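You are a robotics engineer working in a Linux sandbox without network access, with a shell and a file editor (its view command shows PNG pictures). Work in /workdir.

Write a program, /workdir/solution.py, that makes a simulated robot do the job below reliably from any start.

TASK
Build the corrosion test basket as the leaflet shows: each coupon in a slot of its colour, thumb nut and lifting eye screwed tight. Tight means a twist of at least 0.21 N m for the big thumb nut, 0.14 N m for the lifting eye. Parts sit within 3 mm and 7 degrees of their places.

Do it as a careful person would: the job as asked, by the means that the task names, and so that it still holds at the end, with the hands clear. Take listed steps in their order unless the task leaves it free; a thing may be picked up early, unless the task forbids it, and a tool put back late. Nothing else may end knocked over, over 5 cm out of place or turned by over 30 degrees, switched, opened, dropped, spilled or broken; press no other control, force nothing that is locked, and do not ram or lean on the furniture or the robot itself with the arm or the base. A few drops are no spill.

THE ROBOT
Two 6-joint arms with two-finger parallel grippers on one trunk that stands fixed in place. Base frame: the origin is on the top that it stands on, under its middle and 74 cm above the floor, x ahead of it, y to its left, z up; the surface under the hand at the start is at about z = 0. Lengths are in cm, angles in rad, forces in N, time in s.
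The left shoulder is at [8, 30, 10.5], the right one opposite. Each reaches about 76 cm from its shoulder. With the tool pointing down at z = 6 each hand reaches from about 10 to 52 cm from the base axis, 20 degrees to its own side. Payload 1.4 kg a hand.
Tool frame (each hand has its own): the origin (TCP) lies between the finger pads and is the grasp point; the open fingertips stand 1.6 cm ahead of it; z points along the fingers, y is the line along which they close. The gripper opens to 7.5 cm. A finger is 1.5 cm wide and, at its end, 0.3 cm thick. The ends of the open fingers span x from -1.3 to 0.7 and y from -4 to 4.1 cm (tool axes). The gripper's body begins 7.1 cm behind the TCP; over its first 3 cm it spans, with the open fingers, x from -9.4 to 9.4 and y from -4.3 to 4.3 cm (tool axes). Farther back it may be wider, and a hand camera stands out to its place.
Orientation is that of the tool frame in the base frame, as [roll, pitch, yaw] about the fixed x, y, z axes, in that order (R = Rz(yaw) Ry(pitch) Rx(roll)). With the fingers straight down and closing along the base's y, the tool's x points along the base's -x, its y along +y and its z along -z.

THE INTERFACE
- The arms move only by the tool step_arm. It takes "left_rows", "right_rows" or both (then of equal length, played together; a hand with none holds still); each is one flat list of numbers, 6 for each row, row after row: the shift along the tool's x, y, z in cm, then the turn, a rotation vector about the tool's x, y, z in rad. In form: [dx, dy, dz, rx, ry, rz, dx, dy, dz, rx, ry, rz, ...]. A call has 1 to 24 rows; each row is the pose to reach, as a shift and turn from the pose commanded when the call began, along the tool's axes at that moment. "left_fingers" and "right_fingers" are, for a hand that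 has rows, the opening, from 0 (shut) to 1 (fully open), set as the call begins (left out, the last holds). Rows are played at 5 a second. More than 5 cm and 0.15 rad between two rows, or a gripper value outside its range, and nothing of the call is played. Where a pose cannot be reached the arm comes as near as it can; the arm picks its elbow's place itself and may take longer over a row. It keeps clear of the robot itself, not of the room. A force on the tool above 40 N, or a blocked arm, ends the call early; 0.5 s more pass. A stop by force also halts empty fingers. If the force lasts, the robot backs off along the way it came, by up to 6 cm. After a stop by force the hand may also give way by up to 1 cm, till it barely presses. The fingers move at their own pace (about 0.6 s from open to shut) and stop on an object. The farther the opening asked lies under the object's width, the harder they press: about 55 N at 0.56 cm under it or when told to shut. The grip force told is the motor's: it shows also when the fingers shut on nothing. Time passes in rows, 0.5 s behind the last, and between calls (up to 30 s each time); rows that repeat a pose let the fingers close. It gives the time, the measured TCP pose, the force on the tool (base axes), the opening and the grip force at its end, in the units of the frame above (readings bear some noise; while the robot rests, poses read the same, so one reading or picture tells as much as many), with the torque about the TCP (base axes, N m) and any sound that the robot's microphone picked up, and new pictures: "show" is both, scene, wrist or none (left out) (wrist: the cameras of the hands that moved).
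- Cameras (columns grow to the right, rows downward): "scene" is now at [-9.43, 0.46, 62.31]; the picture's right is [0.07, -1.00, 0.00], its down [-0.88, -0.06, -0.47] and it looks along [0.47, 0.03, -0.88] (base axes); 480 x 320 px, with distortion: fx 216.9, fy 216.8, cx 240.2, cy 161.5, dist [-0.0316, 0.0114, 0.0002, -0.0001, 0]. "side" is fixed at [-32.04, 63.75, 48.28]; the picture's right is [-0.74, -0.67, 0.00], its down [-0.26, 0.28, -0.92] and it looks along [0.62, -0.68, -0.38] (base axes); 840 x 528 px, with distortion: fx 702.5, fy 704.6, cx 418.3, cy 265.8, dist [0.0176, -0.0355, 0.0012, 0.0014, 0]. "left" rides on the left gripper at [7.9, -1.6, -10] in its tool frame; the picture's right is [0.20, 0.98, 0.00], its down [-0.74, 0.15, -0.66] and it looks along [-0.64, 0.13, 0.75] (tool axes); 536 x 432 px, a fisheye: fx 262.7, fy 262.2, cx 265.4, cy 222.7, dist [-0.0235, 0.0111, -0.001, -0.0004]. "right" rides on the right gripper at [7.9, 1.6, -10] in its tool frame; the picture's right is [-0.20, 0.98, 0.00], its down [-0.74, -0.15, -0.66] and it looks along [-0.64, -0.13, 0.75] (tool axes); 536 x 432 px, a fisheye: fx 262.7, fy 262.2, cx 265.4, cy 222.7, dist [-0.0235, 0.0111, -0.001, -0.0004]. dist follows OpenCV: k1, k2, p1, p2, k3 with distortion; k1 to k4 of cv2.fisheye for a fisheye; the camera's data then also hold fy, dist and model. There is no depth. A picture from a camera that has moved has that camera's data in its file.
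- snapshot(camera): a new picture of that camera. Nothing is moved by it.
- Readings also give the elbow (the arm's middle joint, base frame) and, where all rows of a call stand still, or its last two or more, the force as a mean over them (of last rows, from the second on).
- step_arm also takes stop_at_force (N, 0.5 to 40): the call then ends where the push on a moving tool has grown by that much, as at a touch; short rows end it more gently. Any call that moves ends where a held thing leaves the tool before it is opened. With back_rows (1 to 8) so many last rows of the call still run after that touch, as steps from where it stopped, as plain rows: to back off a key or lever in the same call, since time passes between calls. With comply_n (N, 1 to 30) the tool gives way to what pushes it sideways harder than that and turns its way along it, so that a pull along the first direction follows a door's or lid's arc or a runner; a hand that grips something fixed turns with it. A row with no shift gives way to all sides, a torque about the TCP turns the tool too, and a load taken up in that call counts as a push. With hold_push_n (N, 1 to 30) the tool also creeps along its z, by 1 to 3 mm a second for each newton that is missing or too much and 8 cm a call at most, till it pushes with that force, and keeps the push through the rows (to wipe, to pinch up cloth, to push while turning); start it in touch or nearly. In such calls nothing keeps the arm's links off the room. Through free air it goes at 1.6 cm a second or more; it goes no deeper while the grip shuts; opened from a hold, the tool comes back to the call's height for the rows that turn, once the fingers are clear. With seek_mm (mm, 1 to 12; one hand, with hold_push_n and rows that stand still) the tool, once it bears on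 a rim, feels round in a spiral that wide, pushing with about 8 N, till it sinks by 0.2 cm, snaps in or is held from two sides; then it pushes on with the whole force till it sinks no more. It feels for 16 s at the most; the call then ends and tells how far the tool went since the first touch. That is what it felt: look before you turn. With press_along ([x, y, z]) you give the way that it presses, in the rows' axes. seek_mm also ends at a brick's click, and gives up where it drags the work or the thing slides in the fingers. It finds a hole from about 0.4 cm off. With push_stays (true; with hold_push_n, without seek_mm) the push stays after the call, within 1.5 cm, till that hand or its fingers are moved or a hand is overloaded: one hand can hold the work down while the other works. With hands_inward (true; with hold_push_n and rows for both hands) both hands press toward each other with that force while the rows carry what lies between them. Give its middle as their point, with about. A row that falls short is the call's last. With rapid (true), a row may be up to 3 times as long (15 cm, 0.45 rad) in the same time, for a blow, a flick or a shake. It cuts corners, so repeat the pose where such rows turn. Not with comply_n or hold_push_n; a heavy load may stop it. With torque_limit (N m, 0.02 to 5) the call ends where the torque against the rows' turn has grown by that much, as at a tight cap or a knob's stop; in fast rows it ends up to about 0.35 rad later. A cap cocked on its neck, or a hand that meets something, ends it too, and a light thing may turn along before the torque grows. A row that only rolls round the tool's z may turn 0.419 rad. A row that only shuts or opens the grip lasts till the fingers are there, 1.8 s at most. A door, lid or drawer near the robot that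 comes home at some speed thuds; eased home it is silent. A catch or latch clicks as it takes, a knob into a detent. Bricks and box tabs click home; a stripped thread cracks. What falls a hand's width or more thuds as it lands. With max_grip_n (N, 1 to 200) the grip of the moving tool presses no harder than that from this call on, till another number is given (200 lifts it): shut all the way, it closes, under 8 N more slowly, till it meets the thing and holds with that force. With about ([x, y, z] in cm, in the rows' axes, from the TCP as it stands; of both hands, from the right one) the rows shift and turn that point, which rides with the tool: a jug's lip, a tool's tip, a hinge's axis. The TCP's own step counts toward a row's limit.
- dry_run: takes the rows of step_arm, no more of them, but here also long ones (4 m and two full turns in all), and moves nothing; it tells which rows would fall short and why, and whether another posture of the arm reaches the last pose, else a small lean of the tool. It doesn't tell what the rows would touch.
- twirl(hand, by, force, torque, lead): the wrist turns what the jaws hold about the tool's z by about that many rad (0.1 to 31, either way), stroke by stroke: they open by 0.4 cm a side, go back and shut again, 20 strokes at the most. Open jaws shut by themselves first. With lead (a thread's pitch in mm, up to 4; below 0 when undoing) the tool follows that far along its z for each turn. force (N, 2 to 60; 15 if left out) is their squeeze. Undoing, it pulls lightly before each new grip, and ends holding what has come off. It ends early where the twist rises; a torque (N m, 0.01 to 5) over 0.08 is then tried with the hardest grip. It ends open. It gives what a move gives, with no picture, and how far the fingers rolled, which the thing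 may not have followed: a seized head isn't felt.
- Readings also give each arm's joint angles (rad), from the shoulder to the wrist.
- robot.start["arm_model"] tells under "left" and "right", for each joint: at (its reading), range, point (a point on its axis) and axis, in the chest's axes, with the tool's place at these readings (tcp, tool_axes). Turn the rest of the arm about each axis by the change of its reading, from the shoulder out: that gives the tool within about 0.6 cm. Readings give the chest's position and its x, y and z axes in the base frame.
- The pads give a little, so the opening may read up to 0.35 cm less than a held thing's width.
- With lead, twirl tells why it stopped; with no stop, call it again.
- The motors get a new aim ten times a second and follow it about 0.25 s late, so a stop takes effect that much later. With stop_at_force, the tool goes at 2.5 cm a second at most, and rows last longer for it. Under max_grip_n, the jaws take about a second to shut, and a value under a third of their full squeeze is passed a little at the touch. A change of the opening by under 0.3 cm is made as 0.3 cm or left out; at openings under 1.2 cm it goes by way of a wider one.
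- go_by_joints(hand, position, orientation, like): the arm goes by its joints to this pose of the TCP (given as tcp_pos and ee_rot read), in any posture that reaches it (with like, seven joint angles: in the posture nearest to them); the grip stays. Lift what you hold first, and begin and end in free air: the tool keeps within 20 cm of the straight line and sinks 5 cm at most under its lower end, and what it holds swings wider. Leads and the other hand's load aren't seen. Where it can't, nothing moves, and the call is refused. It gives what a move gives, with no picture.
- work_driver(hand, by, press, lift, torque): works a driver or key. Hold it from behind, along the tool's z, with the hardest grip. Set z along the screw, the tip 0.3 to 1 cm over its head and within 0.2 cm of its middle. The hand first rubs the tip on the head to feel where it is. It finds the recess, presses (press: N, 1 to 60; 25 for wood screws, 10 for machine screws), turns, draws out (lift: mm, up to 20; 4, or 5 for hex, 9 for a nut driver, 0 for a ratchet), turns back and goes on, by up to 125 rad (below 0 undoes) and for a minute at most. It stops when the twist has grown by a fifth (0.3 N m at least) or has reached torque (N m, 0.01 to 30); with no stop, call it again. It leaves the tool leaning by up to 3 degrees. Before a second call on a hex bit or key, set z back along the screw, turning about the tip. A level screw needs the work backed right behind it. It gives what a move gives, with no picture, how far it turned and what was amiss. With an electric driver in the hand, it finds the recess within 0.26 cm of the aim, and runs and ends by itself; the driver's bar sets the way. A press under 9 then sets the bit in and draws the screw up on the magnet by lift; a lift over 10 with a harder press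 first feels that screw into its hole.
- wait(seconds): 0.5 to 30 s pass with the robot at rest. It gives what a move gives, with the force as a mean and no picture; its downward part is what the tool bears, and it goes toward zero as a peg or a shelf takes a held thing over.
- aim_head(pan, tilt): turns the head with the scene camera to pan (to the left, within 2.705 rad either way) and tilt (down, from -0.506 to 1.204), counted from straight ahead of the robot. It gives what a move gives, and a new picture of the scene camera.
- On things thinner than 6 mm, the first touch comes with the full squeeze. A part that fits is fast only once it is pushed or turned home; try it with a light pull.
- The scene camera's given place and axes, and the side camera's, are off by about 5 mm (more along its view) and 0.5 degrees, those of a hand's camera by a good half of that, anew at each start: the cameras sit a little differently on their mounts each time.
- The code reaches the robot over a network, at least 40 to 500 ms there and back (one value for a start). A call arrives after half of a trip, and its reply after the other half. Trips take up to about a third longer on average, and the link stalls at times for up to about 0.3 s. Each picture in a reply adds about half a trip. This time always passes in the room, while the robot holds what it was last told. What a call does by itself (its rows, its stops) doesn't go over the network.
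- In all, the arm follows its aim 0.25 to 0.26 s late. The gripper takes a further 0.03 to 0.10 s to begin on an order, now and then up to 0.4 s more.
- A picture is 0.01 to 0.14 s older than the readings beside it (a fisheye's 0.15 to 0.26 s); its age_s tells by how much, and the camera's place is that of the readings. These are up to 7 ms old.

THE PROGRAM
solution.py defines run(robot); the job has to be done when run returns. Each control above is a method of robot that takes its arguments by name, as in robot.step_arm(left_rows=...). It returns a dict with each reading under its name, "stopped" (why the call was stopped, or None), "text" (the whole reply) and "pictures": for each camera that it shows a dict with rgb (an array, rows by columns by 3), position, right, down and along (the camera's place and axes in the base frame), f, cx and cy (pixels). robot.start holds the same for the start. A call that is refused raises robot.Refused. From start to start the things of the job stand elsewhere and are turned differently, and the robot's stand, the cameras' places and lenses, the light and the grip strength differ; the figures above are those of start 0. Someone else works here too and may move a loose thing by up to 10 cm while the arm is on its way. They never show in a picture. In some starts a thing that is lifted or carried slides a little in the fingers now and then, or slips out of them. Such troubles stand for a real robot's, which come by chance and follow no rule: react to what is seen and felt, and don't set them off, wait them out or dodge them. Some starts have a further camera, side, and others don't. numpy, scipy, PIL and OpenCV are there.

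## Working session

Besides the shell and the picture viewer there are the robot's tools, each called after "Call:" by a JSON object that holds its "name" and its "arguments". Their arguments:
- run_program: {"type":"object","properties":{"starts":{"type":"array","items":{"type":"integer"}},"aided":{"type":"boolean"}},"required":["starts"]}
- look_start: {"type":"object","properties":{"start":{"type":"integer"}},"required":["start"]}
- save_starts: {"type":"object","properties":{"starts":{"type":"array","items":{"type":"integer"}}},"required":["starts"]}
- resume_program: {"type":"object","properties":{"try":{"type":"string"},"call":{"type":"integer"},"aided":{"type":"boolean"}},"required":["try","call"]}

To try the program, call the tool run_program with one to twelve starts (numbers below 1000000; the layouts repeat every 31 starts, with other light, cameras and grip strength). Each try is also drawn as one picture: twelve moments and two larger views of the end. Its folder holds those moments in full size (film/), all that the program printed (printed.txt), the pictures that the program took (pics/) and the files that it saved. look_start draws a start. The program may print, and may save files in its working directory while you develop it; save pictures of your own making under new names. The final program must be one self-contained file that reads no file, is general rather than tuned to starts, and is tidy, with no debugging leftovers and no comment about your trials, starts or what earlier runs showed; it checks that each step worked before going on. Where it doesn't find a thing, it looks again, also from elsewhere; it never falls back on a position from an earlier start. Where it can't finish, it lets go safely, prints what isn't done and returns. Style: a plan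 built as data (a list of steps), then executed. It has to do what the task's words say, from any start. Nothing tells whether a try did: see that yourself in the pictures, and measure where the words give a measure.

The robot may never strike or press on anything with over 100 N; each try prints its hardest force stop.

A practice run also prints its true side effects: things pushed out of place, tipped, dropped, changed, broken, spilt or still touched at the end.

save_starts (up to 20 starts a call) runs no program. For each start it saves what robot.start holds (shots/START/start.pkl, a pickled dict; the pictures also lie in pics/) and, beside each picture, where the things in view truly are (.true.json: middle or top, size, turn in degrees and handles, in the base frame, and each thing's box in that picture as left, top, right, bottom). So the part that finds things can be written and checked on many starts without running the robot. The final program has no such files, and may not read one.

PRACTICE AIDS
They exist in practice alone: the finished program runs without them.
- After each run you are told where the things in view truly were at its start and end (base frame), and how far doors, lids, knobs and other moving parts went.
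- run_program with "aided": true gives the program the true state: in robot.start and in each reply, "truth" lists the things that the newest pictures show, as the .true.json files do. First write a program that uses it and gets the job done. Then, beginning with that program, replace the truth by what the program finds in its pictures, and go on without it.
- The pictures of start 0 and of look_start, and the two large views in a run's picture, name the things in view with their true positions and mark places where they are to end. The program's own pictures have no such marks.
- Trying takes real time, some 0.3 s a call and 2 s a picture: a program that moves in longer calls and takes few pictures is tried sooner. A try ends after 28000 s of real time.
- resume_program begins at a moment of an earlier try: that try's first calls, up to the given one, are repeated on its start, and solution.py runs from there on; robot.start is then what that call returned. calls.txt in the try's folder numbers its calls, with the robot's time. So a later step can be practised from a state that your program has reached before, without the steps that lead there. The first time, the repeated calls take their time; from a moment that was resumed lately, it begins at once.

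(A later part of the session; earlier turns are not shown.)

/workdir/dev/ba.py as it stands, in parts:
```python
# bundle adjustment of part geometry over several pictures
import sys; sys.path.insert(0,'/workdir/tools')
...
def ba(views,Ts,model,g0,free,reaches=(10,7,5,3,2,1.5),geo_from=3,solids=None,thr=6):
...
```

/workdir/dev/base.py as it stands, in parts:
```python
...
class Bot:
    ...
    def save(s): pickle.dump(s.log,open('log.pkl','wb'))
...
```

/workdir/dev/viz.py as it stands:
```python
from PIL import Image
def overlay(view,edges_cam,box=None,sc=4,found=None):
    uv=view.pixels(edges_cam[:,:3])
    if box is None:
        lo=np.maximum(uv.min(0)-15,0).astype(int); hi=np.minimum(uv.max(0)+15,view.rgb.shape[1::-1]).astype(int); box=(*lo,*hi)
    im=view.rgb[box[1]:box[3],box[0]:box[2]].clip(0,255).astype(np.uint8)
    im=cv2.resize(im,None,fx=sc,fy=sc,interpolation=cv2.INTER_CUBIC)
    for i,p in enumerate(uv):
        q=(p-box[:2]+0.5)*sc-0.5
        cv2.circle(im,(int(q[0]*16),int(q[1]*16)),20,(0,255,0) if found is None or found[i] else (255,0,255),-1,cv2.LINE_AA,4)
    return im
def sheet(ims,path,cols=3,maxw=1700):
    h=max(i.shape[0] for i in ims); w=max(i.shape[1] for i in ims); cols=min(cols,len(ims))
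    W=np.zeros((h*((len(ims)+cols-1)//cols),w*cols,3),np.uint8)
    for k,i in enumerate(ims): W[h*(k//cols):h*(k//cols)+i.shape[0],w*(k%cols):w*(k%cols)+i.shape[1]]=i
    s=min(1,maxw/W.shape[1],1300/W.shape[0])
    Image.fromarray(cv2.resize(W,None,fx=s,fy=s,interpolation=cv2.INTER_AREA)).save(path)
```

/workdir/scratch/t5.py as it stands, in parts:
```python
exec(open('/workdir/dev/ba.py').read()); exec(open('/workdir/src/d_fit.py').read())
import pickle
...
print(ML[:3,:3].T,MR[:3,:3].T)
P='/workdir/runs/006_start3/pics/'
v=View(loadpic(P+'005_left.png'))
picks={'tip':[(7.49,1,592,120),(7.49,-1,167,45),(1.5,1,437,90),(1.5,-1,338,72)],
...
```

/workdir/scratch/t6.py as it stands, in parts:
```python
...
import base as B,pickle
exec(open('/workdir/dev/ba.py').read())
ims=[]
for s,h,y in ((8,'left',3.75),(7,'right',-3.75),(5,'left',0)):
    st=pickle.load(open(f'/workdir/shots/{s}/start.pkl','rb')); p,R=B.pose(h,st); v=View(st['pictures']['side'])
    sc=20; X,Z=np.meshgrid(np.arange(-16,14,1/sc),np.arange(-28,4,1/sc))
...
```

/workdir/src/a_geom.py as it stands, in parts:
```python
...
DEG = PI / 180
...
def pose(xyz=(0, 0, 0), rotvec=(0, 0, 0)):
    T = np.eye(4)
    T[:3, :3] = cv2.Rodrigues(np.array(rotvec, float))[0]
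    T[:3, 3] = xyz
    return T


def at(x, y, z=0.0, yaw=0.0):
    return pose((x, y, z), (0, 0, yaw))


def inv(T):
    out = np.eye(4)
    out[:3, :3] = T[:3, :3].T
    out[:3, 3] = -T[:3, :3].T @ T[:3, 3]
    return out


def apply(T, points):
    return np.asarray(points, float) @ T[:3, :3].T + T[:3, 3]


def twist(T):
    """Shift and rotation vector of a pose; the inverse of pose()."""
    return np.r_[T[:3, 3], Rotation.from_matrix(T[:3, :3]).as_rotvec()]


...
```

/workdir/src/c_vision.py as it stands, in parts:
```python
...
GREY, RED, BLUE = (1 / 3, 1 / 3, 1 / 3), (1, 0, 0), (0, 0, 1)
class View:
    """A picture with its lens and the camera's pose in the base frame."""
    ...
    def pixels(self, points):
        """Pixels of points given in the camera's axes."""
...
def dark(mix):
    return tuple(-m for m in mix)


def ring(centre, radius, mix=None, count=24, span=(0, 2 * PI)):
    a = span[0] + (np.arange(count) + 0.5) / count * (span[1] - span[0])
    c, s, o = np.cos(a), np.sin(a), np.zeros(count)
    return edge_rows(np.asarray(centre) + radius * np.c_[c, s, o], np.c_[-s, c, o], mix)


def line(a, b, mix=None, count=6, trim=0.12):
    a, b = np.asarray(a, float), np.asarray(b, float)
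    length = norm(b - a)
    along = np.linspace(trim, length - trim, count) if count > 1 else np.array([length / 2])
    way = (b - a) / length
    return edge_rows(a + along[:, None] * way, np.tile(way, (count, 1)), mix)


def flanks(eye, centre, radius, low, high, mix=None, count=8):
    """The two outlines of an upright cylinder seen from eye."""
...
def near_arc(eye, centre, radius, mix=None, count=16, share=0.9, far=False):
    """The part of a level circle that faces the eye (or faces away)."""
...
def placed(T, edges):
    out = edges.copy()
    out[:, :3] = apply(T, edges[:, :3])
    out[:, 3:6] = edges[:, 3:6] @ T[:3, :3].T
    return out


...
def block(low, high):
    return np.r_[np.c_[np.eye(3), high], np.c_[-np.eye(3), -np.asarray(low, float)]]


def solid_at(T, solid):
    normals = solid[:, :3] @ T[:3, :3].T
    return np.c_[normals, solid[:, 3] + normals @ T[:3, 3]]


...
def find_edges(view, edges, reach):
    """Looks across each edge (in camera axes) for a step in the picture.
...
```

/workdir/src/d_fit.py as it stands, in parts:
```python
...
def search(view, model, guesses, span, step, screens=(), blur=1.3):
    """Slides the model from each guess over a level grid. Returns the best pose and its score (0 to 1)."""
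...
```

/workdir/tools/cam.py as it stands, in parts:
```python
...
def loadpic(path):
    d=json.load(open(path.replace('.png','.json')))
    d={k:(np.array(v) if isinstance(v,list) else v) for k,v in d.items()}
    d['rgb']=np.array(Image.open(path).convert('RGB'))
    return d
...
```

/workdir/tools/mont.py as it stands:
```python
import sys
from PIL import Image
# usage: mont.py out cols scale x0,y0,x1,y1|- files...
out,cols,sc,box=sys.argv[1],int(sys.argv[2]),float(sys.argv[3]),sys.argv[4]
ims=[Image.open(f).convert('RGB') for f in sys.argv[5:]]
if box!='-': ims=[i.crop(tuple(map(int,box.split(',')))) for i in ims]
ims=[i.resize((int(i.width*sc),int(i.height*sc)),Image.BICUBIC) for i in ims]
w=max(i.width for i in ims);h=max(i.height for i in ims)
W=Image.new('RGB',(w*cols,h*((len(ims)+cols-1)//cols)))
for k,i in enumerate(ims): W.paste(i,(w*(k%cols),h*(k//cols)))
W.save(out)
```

View /workdir/scratch/a.png

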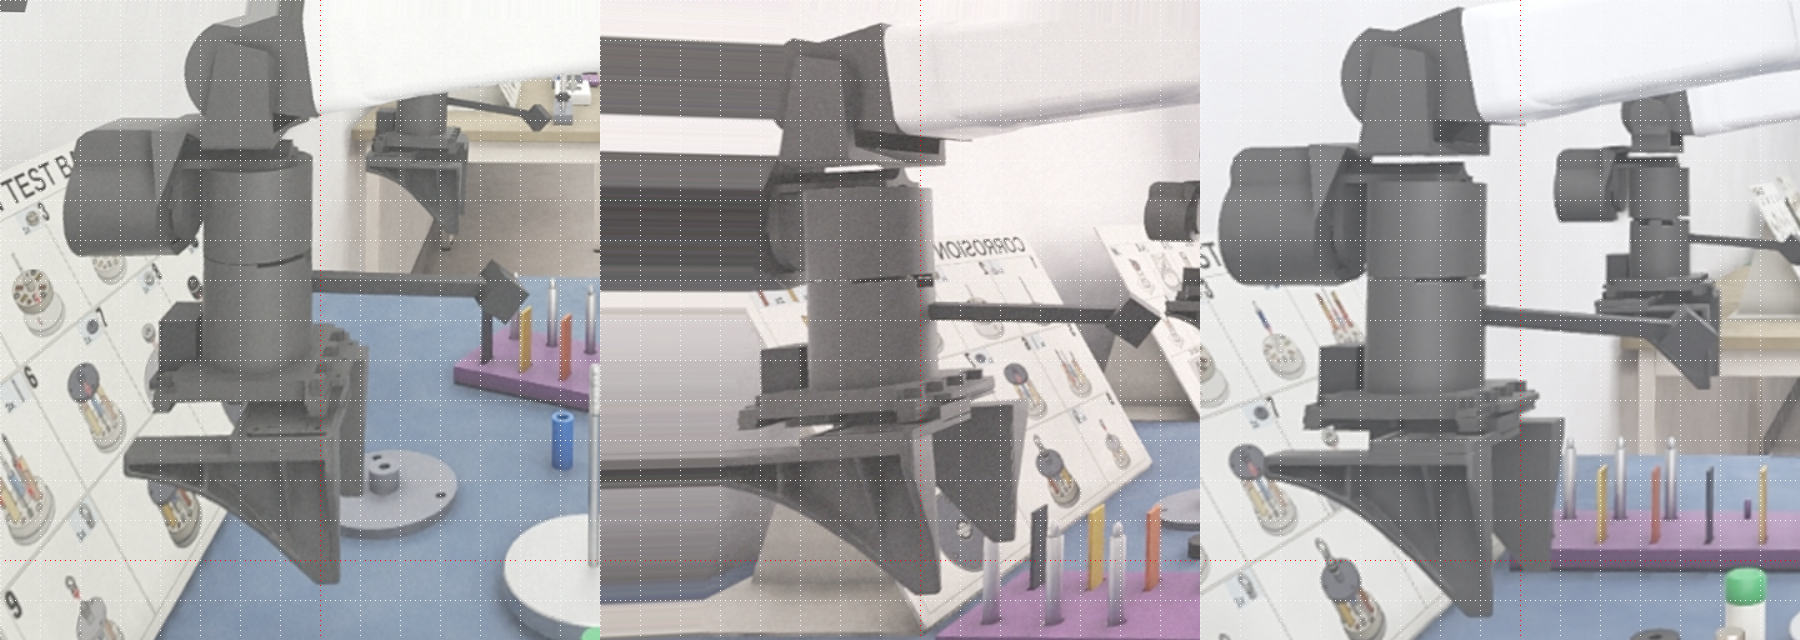

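```bash
cd /workdir; cat > scratch/t7.py <<'E'
exec(open('/workdir/dev/ba.py').read()); exec(open('/workdir/src/d_fit.py').read())
import pickle
ML=pose([7.85,-1.63,-10.04],[-0.6,-0.4885,1.3045]); S=np.diag([1,-1,1,1.]); MR=S@ML@np.diag([-1,1,1,1.])
M={'left':ML,'right':MR}
# outline vertices of the +y finger, y counted from the pad plane
V0=np.array([[.2,2.5,-4.3],[.68,.6,-1.0],[.7,.2,1.4],[.7,0.0,1.5],[-.45,.03,1.55],[-4.2,.25,-2.6]])
def fingers(V,gap):
    E=[]
    for s in (1,-1):
        W=(V+[0,gap/2,0])*[1,s,1]
        for a,b,n,tr in ((0,1,8,.4),(1,2,7,.3),(2,3,1,0),(3,4,3,.25),(4,5,10,.4)):
            E.append(line(W[a],W[b],None,n,tr))
    return np.concatenate(E)
items=[]
for s in list(range(13))+list(range(14,31)):
    st=pickle.load(open(f'/workdir/shots/{s}/start.pkl','rb'))
    for h in M: items.append((View(st['pictures'][h]),h,st[h+'_finger_gap'],(s,h)))
P='/workdir/runs/006_start3/pics/'
for f,g in (('120',5.28),('122',3.39),('123',1.5)): items.append((View(loadpic(P+f+'_left.png')),'left',g,(3,'left')))
keys=sorted({i[3] for i in items}); D={k:np.zeros(6) for k in keys}; V=V0.copy()
sig=np.array([.15,.15,.15,.004,.004,.004])
for it,reach in enumerate((9,7,5,4,3,2,1.5,1.5,1.5)):
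    obs=[]
    for v,h,g,k in items:
        T=inv(M[h]@pose(D[k][:3],D[k][3:])); e=fingers(V,g); uv,n,off,hh=find_edges(v,placed(T,e),reach)
        ok=hh>6
        if g<2: ok[29+16:]=False if h=='left' else ok[29+16:]
        obs.append((uv+n*off[:,None],n,ok))
    def r1(V,d,item,o):
        v,h,g,k=item
        return (((v.pixels(apply(inv(M[h]@pose(d[:3],d[3:])),fingers(V,g)[:,:3]))-o[0])*o[1]).sum(1))[o[2]]
    # Gauss-Newton on everything
    n=18+6*len(keys); H=np.zeros((n,n)); gr=np.zeros(n); allr=[]
    for item,o in zip(items,obs):
        d=D[item[3]]; r=r1(V,d,item,o); allr.append(r)
        J=np.stack([(r1(V+1e-4*np.eye(18)[i].reshape(6,3),d,item,o)-r)/1e-4 for i in range(18)]+[(r1(V,d+1e-5*np.eye(6)[i],item,o)-r)/1e-5 for i in range(6)],1)
        w=1/(1+(r/(reach/2.5))**2)**2/.4**2*(6 if item[2]<7 else 1); idx=np.r_[:18,18+6*keys.index(item[3])+np.arange(6)]
        H[np.ix_(idx,idx)]+=J.T@(w[:,None]*J); gr[idx]-=J.T@(w*r)
    ps=np.r_[np.full(18,.15 if it>1 else .02),np.tile(sig,len(keys))]; x=np.r_[(V-V0).ravel(),np.concatenate([D[k] for k in keys])]
    dx=np.linalg.solve(H+np.diag(1/ps**2),gr-x/ps**2); V=V+dx[:18].reshape(6,3)
    for i,k in enumerate(keys): D[k]=D[k]+dx[18+6*i:][:6]
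    print(reach,np.median(np.abs(np.concatenate(allr))))
print(V); A=np.array(list(D.values())); print(A.mean(0),A.std(0)); print(D[11,'left'],D[30,'left'],ML[:3,:3]@D[11,'left'][:3],ML[:3,:3]@D[30,'left'][:3])
sheet([overlay(v,placed(inv(M[h]@pose(D[k][:3],D[k][3:])),fingers(V,g)),sc=3,found=o[2]) for (v,h,g,k),o in [(items[i],obs[i]) for i in (0,5,9,-1)]],'/workdir/scratch/a.png',2)
E
python3 scratch/t7.py
```

```text
9 2.5586441058199068
7 0.3149153797164871
5 0.1169549067587623
4 0.0979820997001751
3 0.09359240452309989
2 0.09290267693889186
1.5 0.09354876063640309
1.5 0.09131616402849102
1.5 0.09039525826174942
[[ 0.647  2.097 -4.467]
 [ 0.648  0.753 -1.238]
 [ 0.654  0.271  1.449]
 [ 0.616  0.02   1.51 ]
 [-0.588 -0.033  1.341]
 [-4.179  0.164 -2.624]]
[-0.026 -0.003  0.01   0.     0.001  0.001] [0.14  0.157 0.31  0.002 0.002 0.002]
[-0.093 -0.115 -0.067 -0.001  0.     0.002] [-0.235 -0.087  0.051 -0.003  0.     0.004] [ 0.109 -0.117  0.025] [-0.017 -0.237  0.096]
```

View /workdir/scratch/a.png

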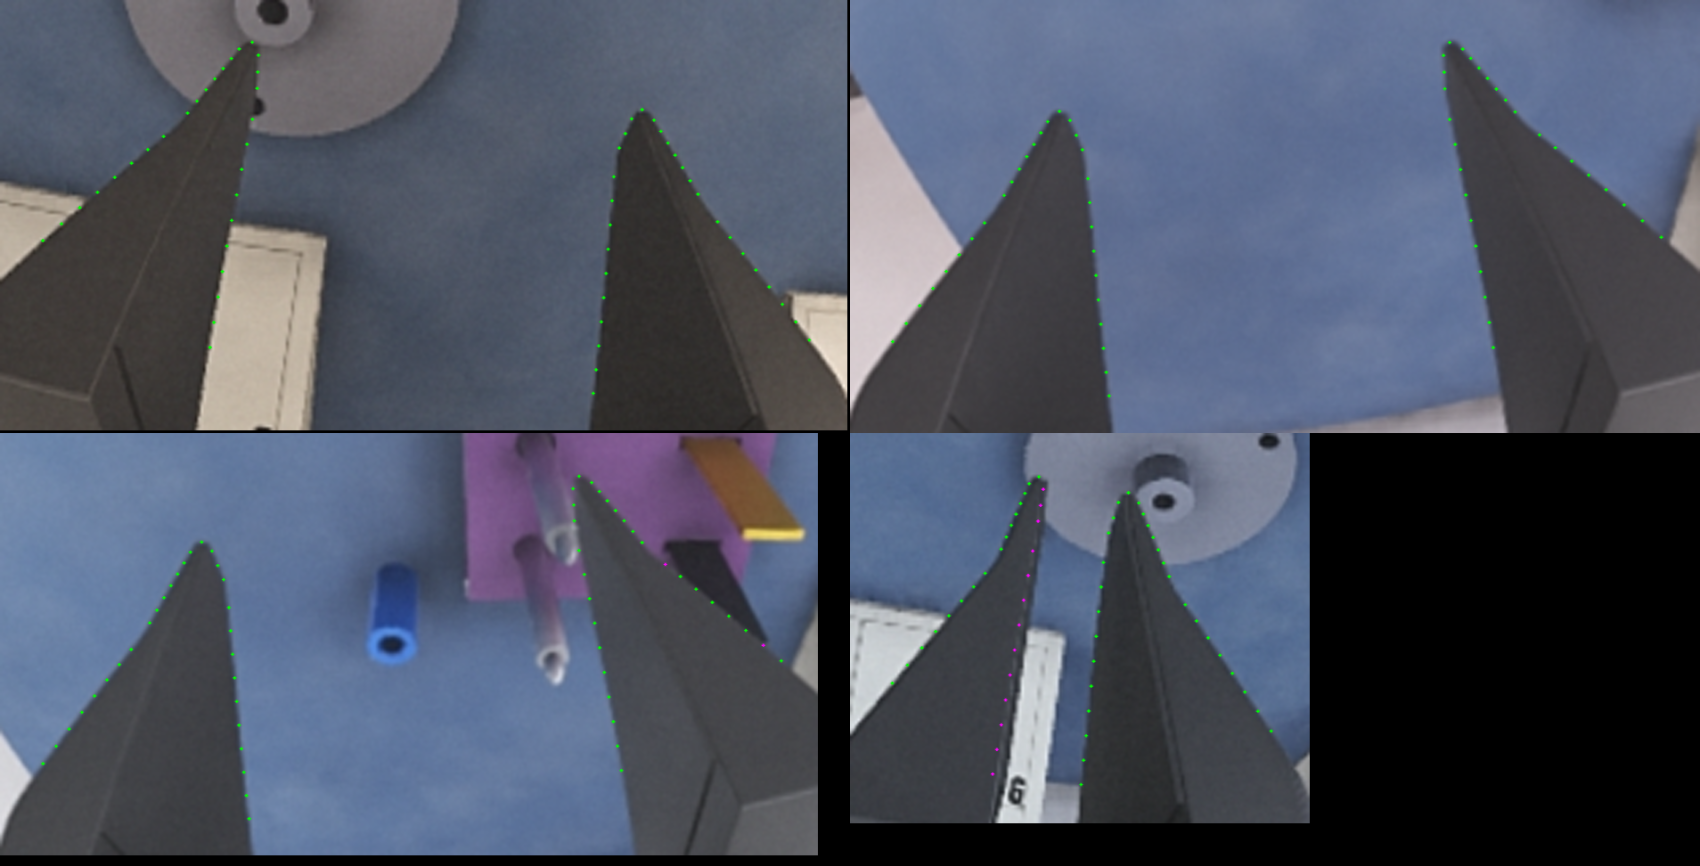

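```bash
cd /workdir; cat > scratch/t8.py <<'E'
exec(open('/workdir/dev/ba.py').read()); exec(open('/workdir/src/d_fit.py').read())
P='/workdir/runs/005_start3/pics/'
PURPLE=(0.7,-0.7,0)
def rack(g,eye):
    a,b,c,z=g['a'],g['b'],g['c'],g['z']; C=[(-a,-b,z),(c,-b,z),(c,b,z),(-a,b,z)]
    E=[line(C[i],C[(i+1)%4],None,n,.4) for i,n in enumerate((24,12,24,12))]
    for k in range(6):
        x=-10.5+4.2*k; t=g['ct']; s=np.sign(eye[0]-x); h=g['ch']
        E+=[line((x+s*h,2.1,t),(x+s*h,4.1,t),None,5,.3),line((x-s*h,2.1,t),(x-s*h,4.1,t),None,5,.3)]
        for y,o in ((2.1,-1),(4.1,1)):
            ss=-s if (eye[1]-y)*o>0 else s
            E.append(line((x+ss*h,y,z+.5),(x+ss*h,y,t),None,6,.3))
    for x in (2.1,6.3,10.5):
        E+=[flanks(eye,np.array([x,-3.1,0]),g['rr'],z+.8,7,None,6),ring((x,-3.1,g['rs']),g['rr'],GREY,8),near_arc(eye,(x,-3.1,z),g['hole'],dark(GREY),4)]
    E+=[ring((-10.5,-3.1,g['wz']),g['wr'],GREY,16),ring((-10.5,-3.1,g['wz']),g['wb'],dark(GREY),10)]
    return np.concatenate(E)
V=[View(loadpic(P+f'{f}_right.png')) for f in ('029','031','034')]
g0=dict(a=12.7,b=5.4,c=12.7,z=1.8,ct=7.4,ch=.15,rr=.5,rs=7.5,hole=.65,wz=3.3,wr=1.25,wb=.5)
T0=at(30.58,-19.23,0,4*DEG)
Ts=[inv(v.pose)@search(v,lambda e:rack(g0,e),[T0@at(0,0,z) for z in (-.5,0,.5)],2,.15)[0] for v in V]
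fing=[solid_at(np.eye(4),block((-10,0,0),(10,1,1)))]
g,Ts,ims=ba(V,Ts,rack,g0,['a','b','c','z','ch','rr','rs','hole','wr','wb'],reaches=(5,4,3,3,2,1.5,1.5),thr=4)
for v,T in zip(V,Ts): print(twist(v.pose@T@inv(at(0,0,0,4*DEG)))*[1,1,1,57.3,57.3,57.3])
sheet(ims,'/workdir/scratch/a.png',3)
E
python3 scratch/t8.py;  P=runs/005_start3/pics; python3 tools/mont.py scratch/m.png 3 7 205,165,290,245 $P/016_left.png;  python3 - <<'E'
from PIL import Image
P='/workdir/runs/005_start3/pics/'
c=[('016_left.png',(190,215,270,295)),('018_left.png',(210,140,290,220)),('034_right.png',(215,40,295,120)),('034_right.png',(200,110,280,190)),('040_right.png',(240,85,320,165)),('031_right.png',(240,65,320,145))]
W=Image.new('RGB',(1440,960))
for i,(f,b) in enumerate(c): W.paste(Image.open(P+f).crop(b).resize((480,480),Image.BICUBIC),(480*(i%3),480*(i//3)))
W.save('/workdir/scratch/m.png')
E
```

```text
median res 0.22723437129405777 {'a': 12.828, 'b': 5.458, 'c': 12.658, 'z': 2.024, 'ct': 7.4, 'ch': 0.138, 'rr': 0.491, 'rs': 7.568, 'hole': 0.724, 'wz': 3.3, 'wr': 1.25, 'wb': 0.512}
[ 29.699 -18.003  -0.73    4.965   1.168  -0.978]
[ 30.472 -17.557   0.11    4.059   0.292   0.231]
[ 30.81  -18.122  -0.291   4.191  -0.384  -0.027]
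```

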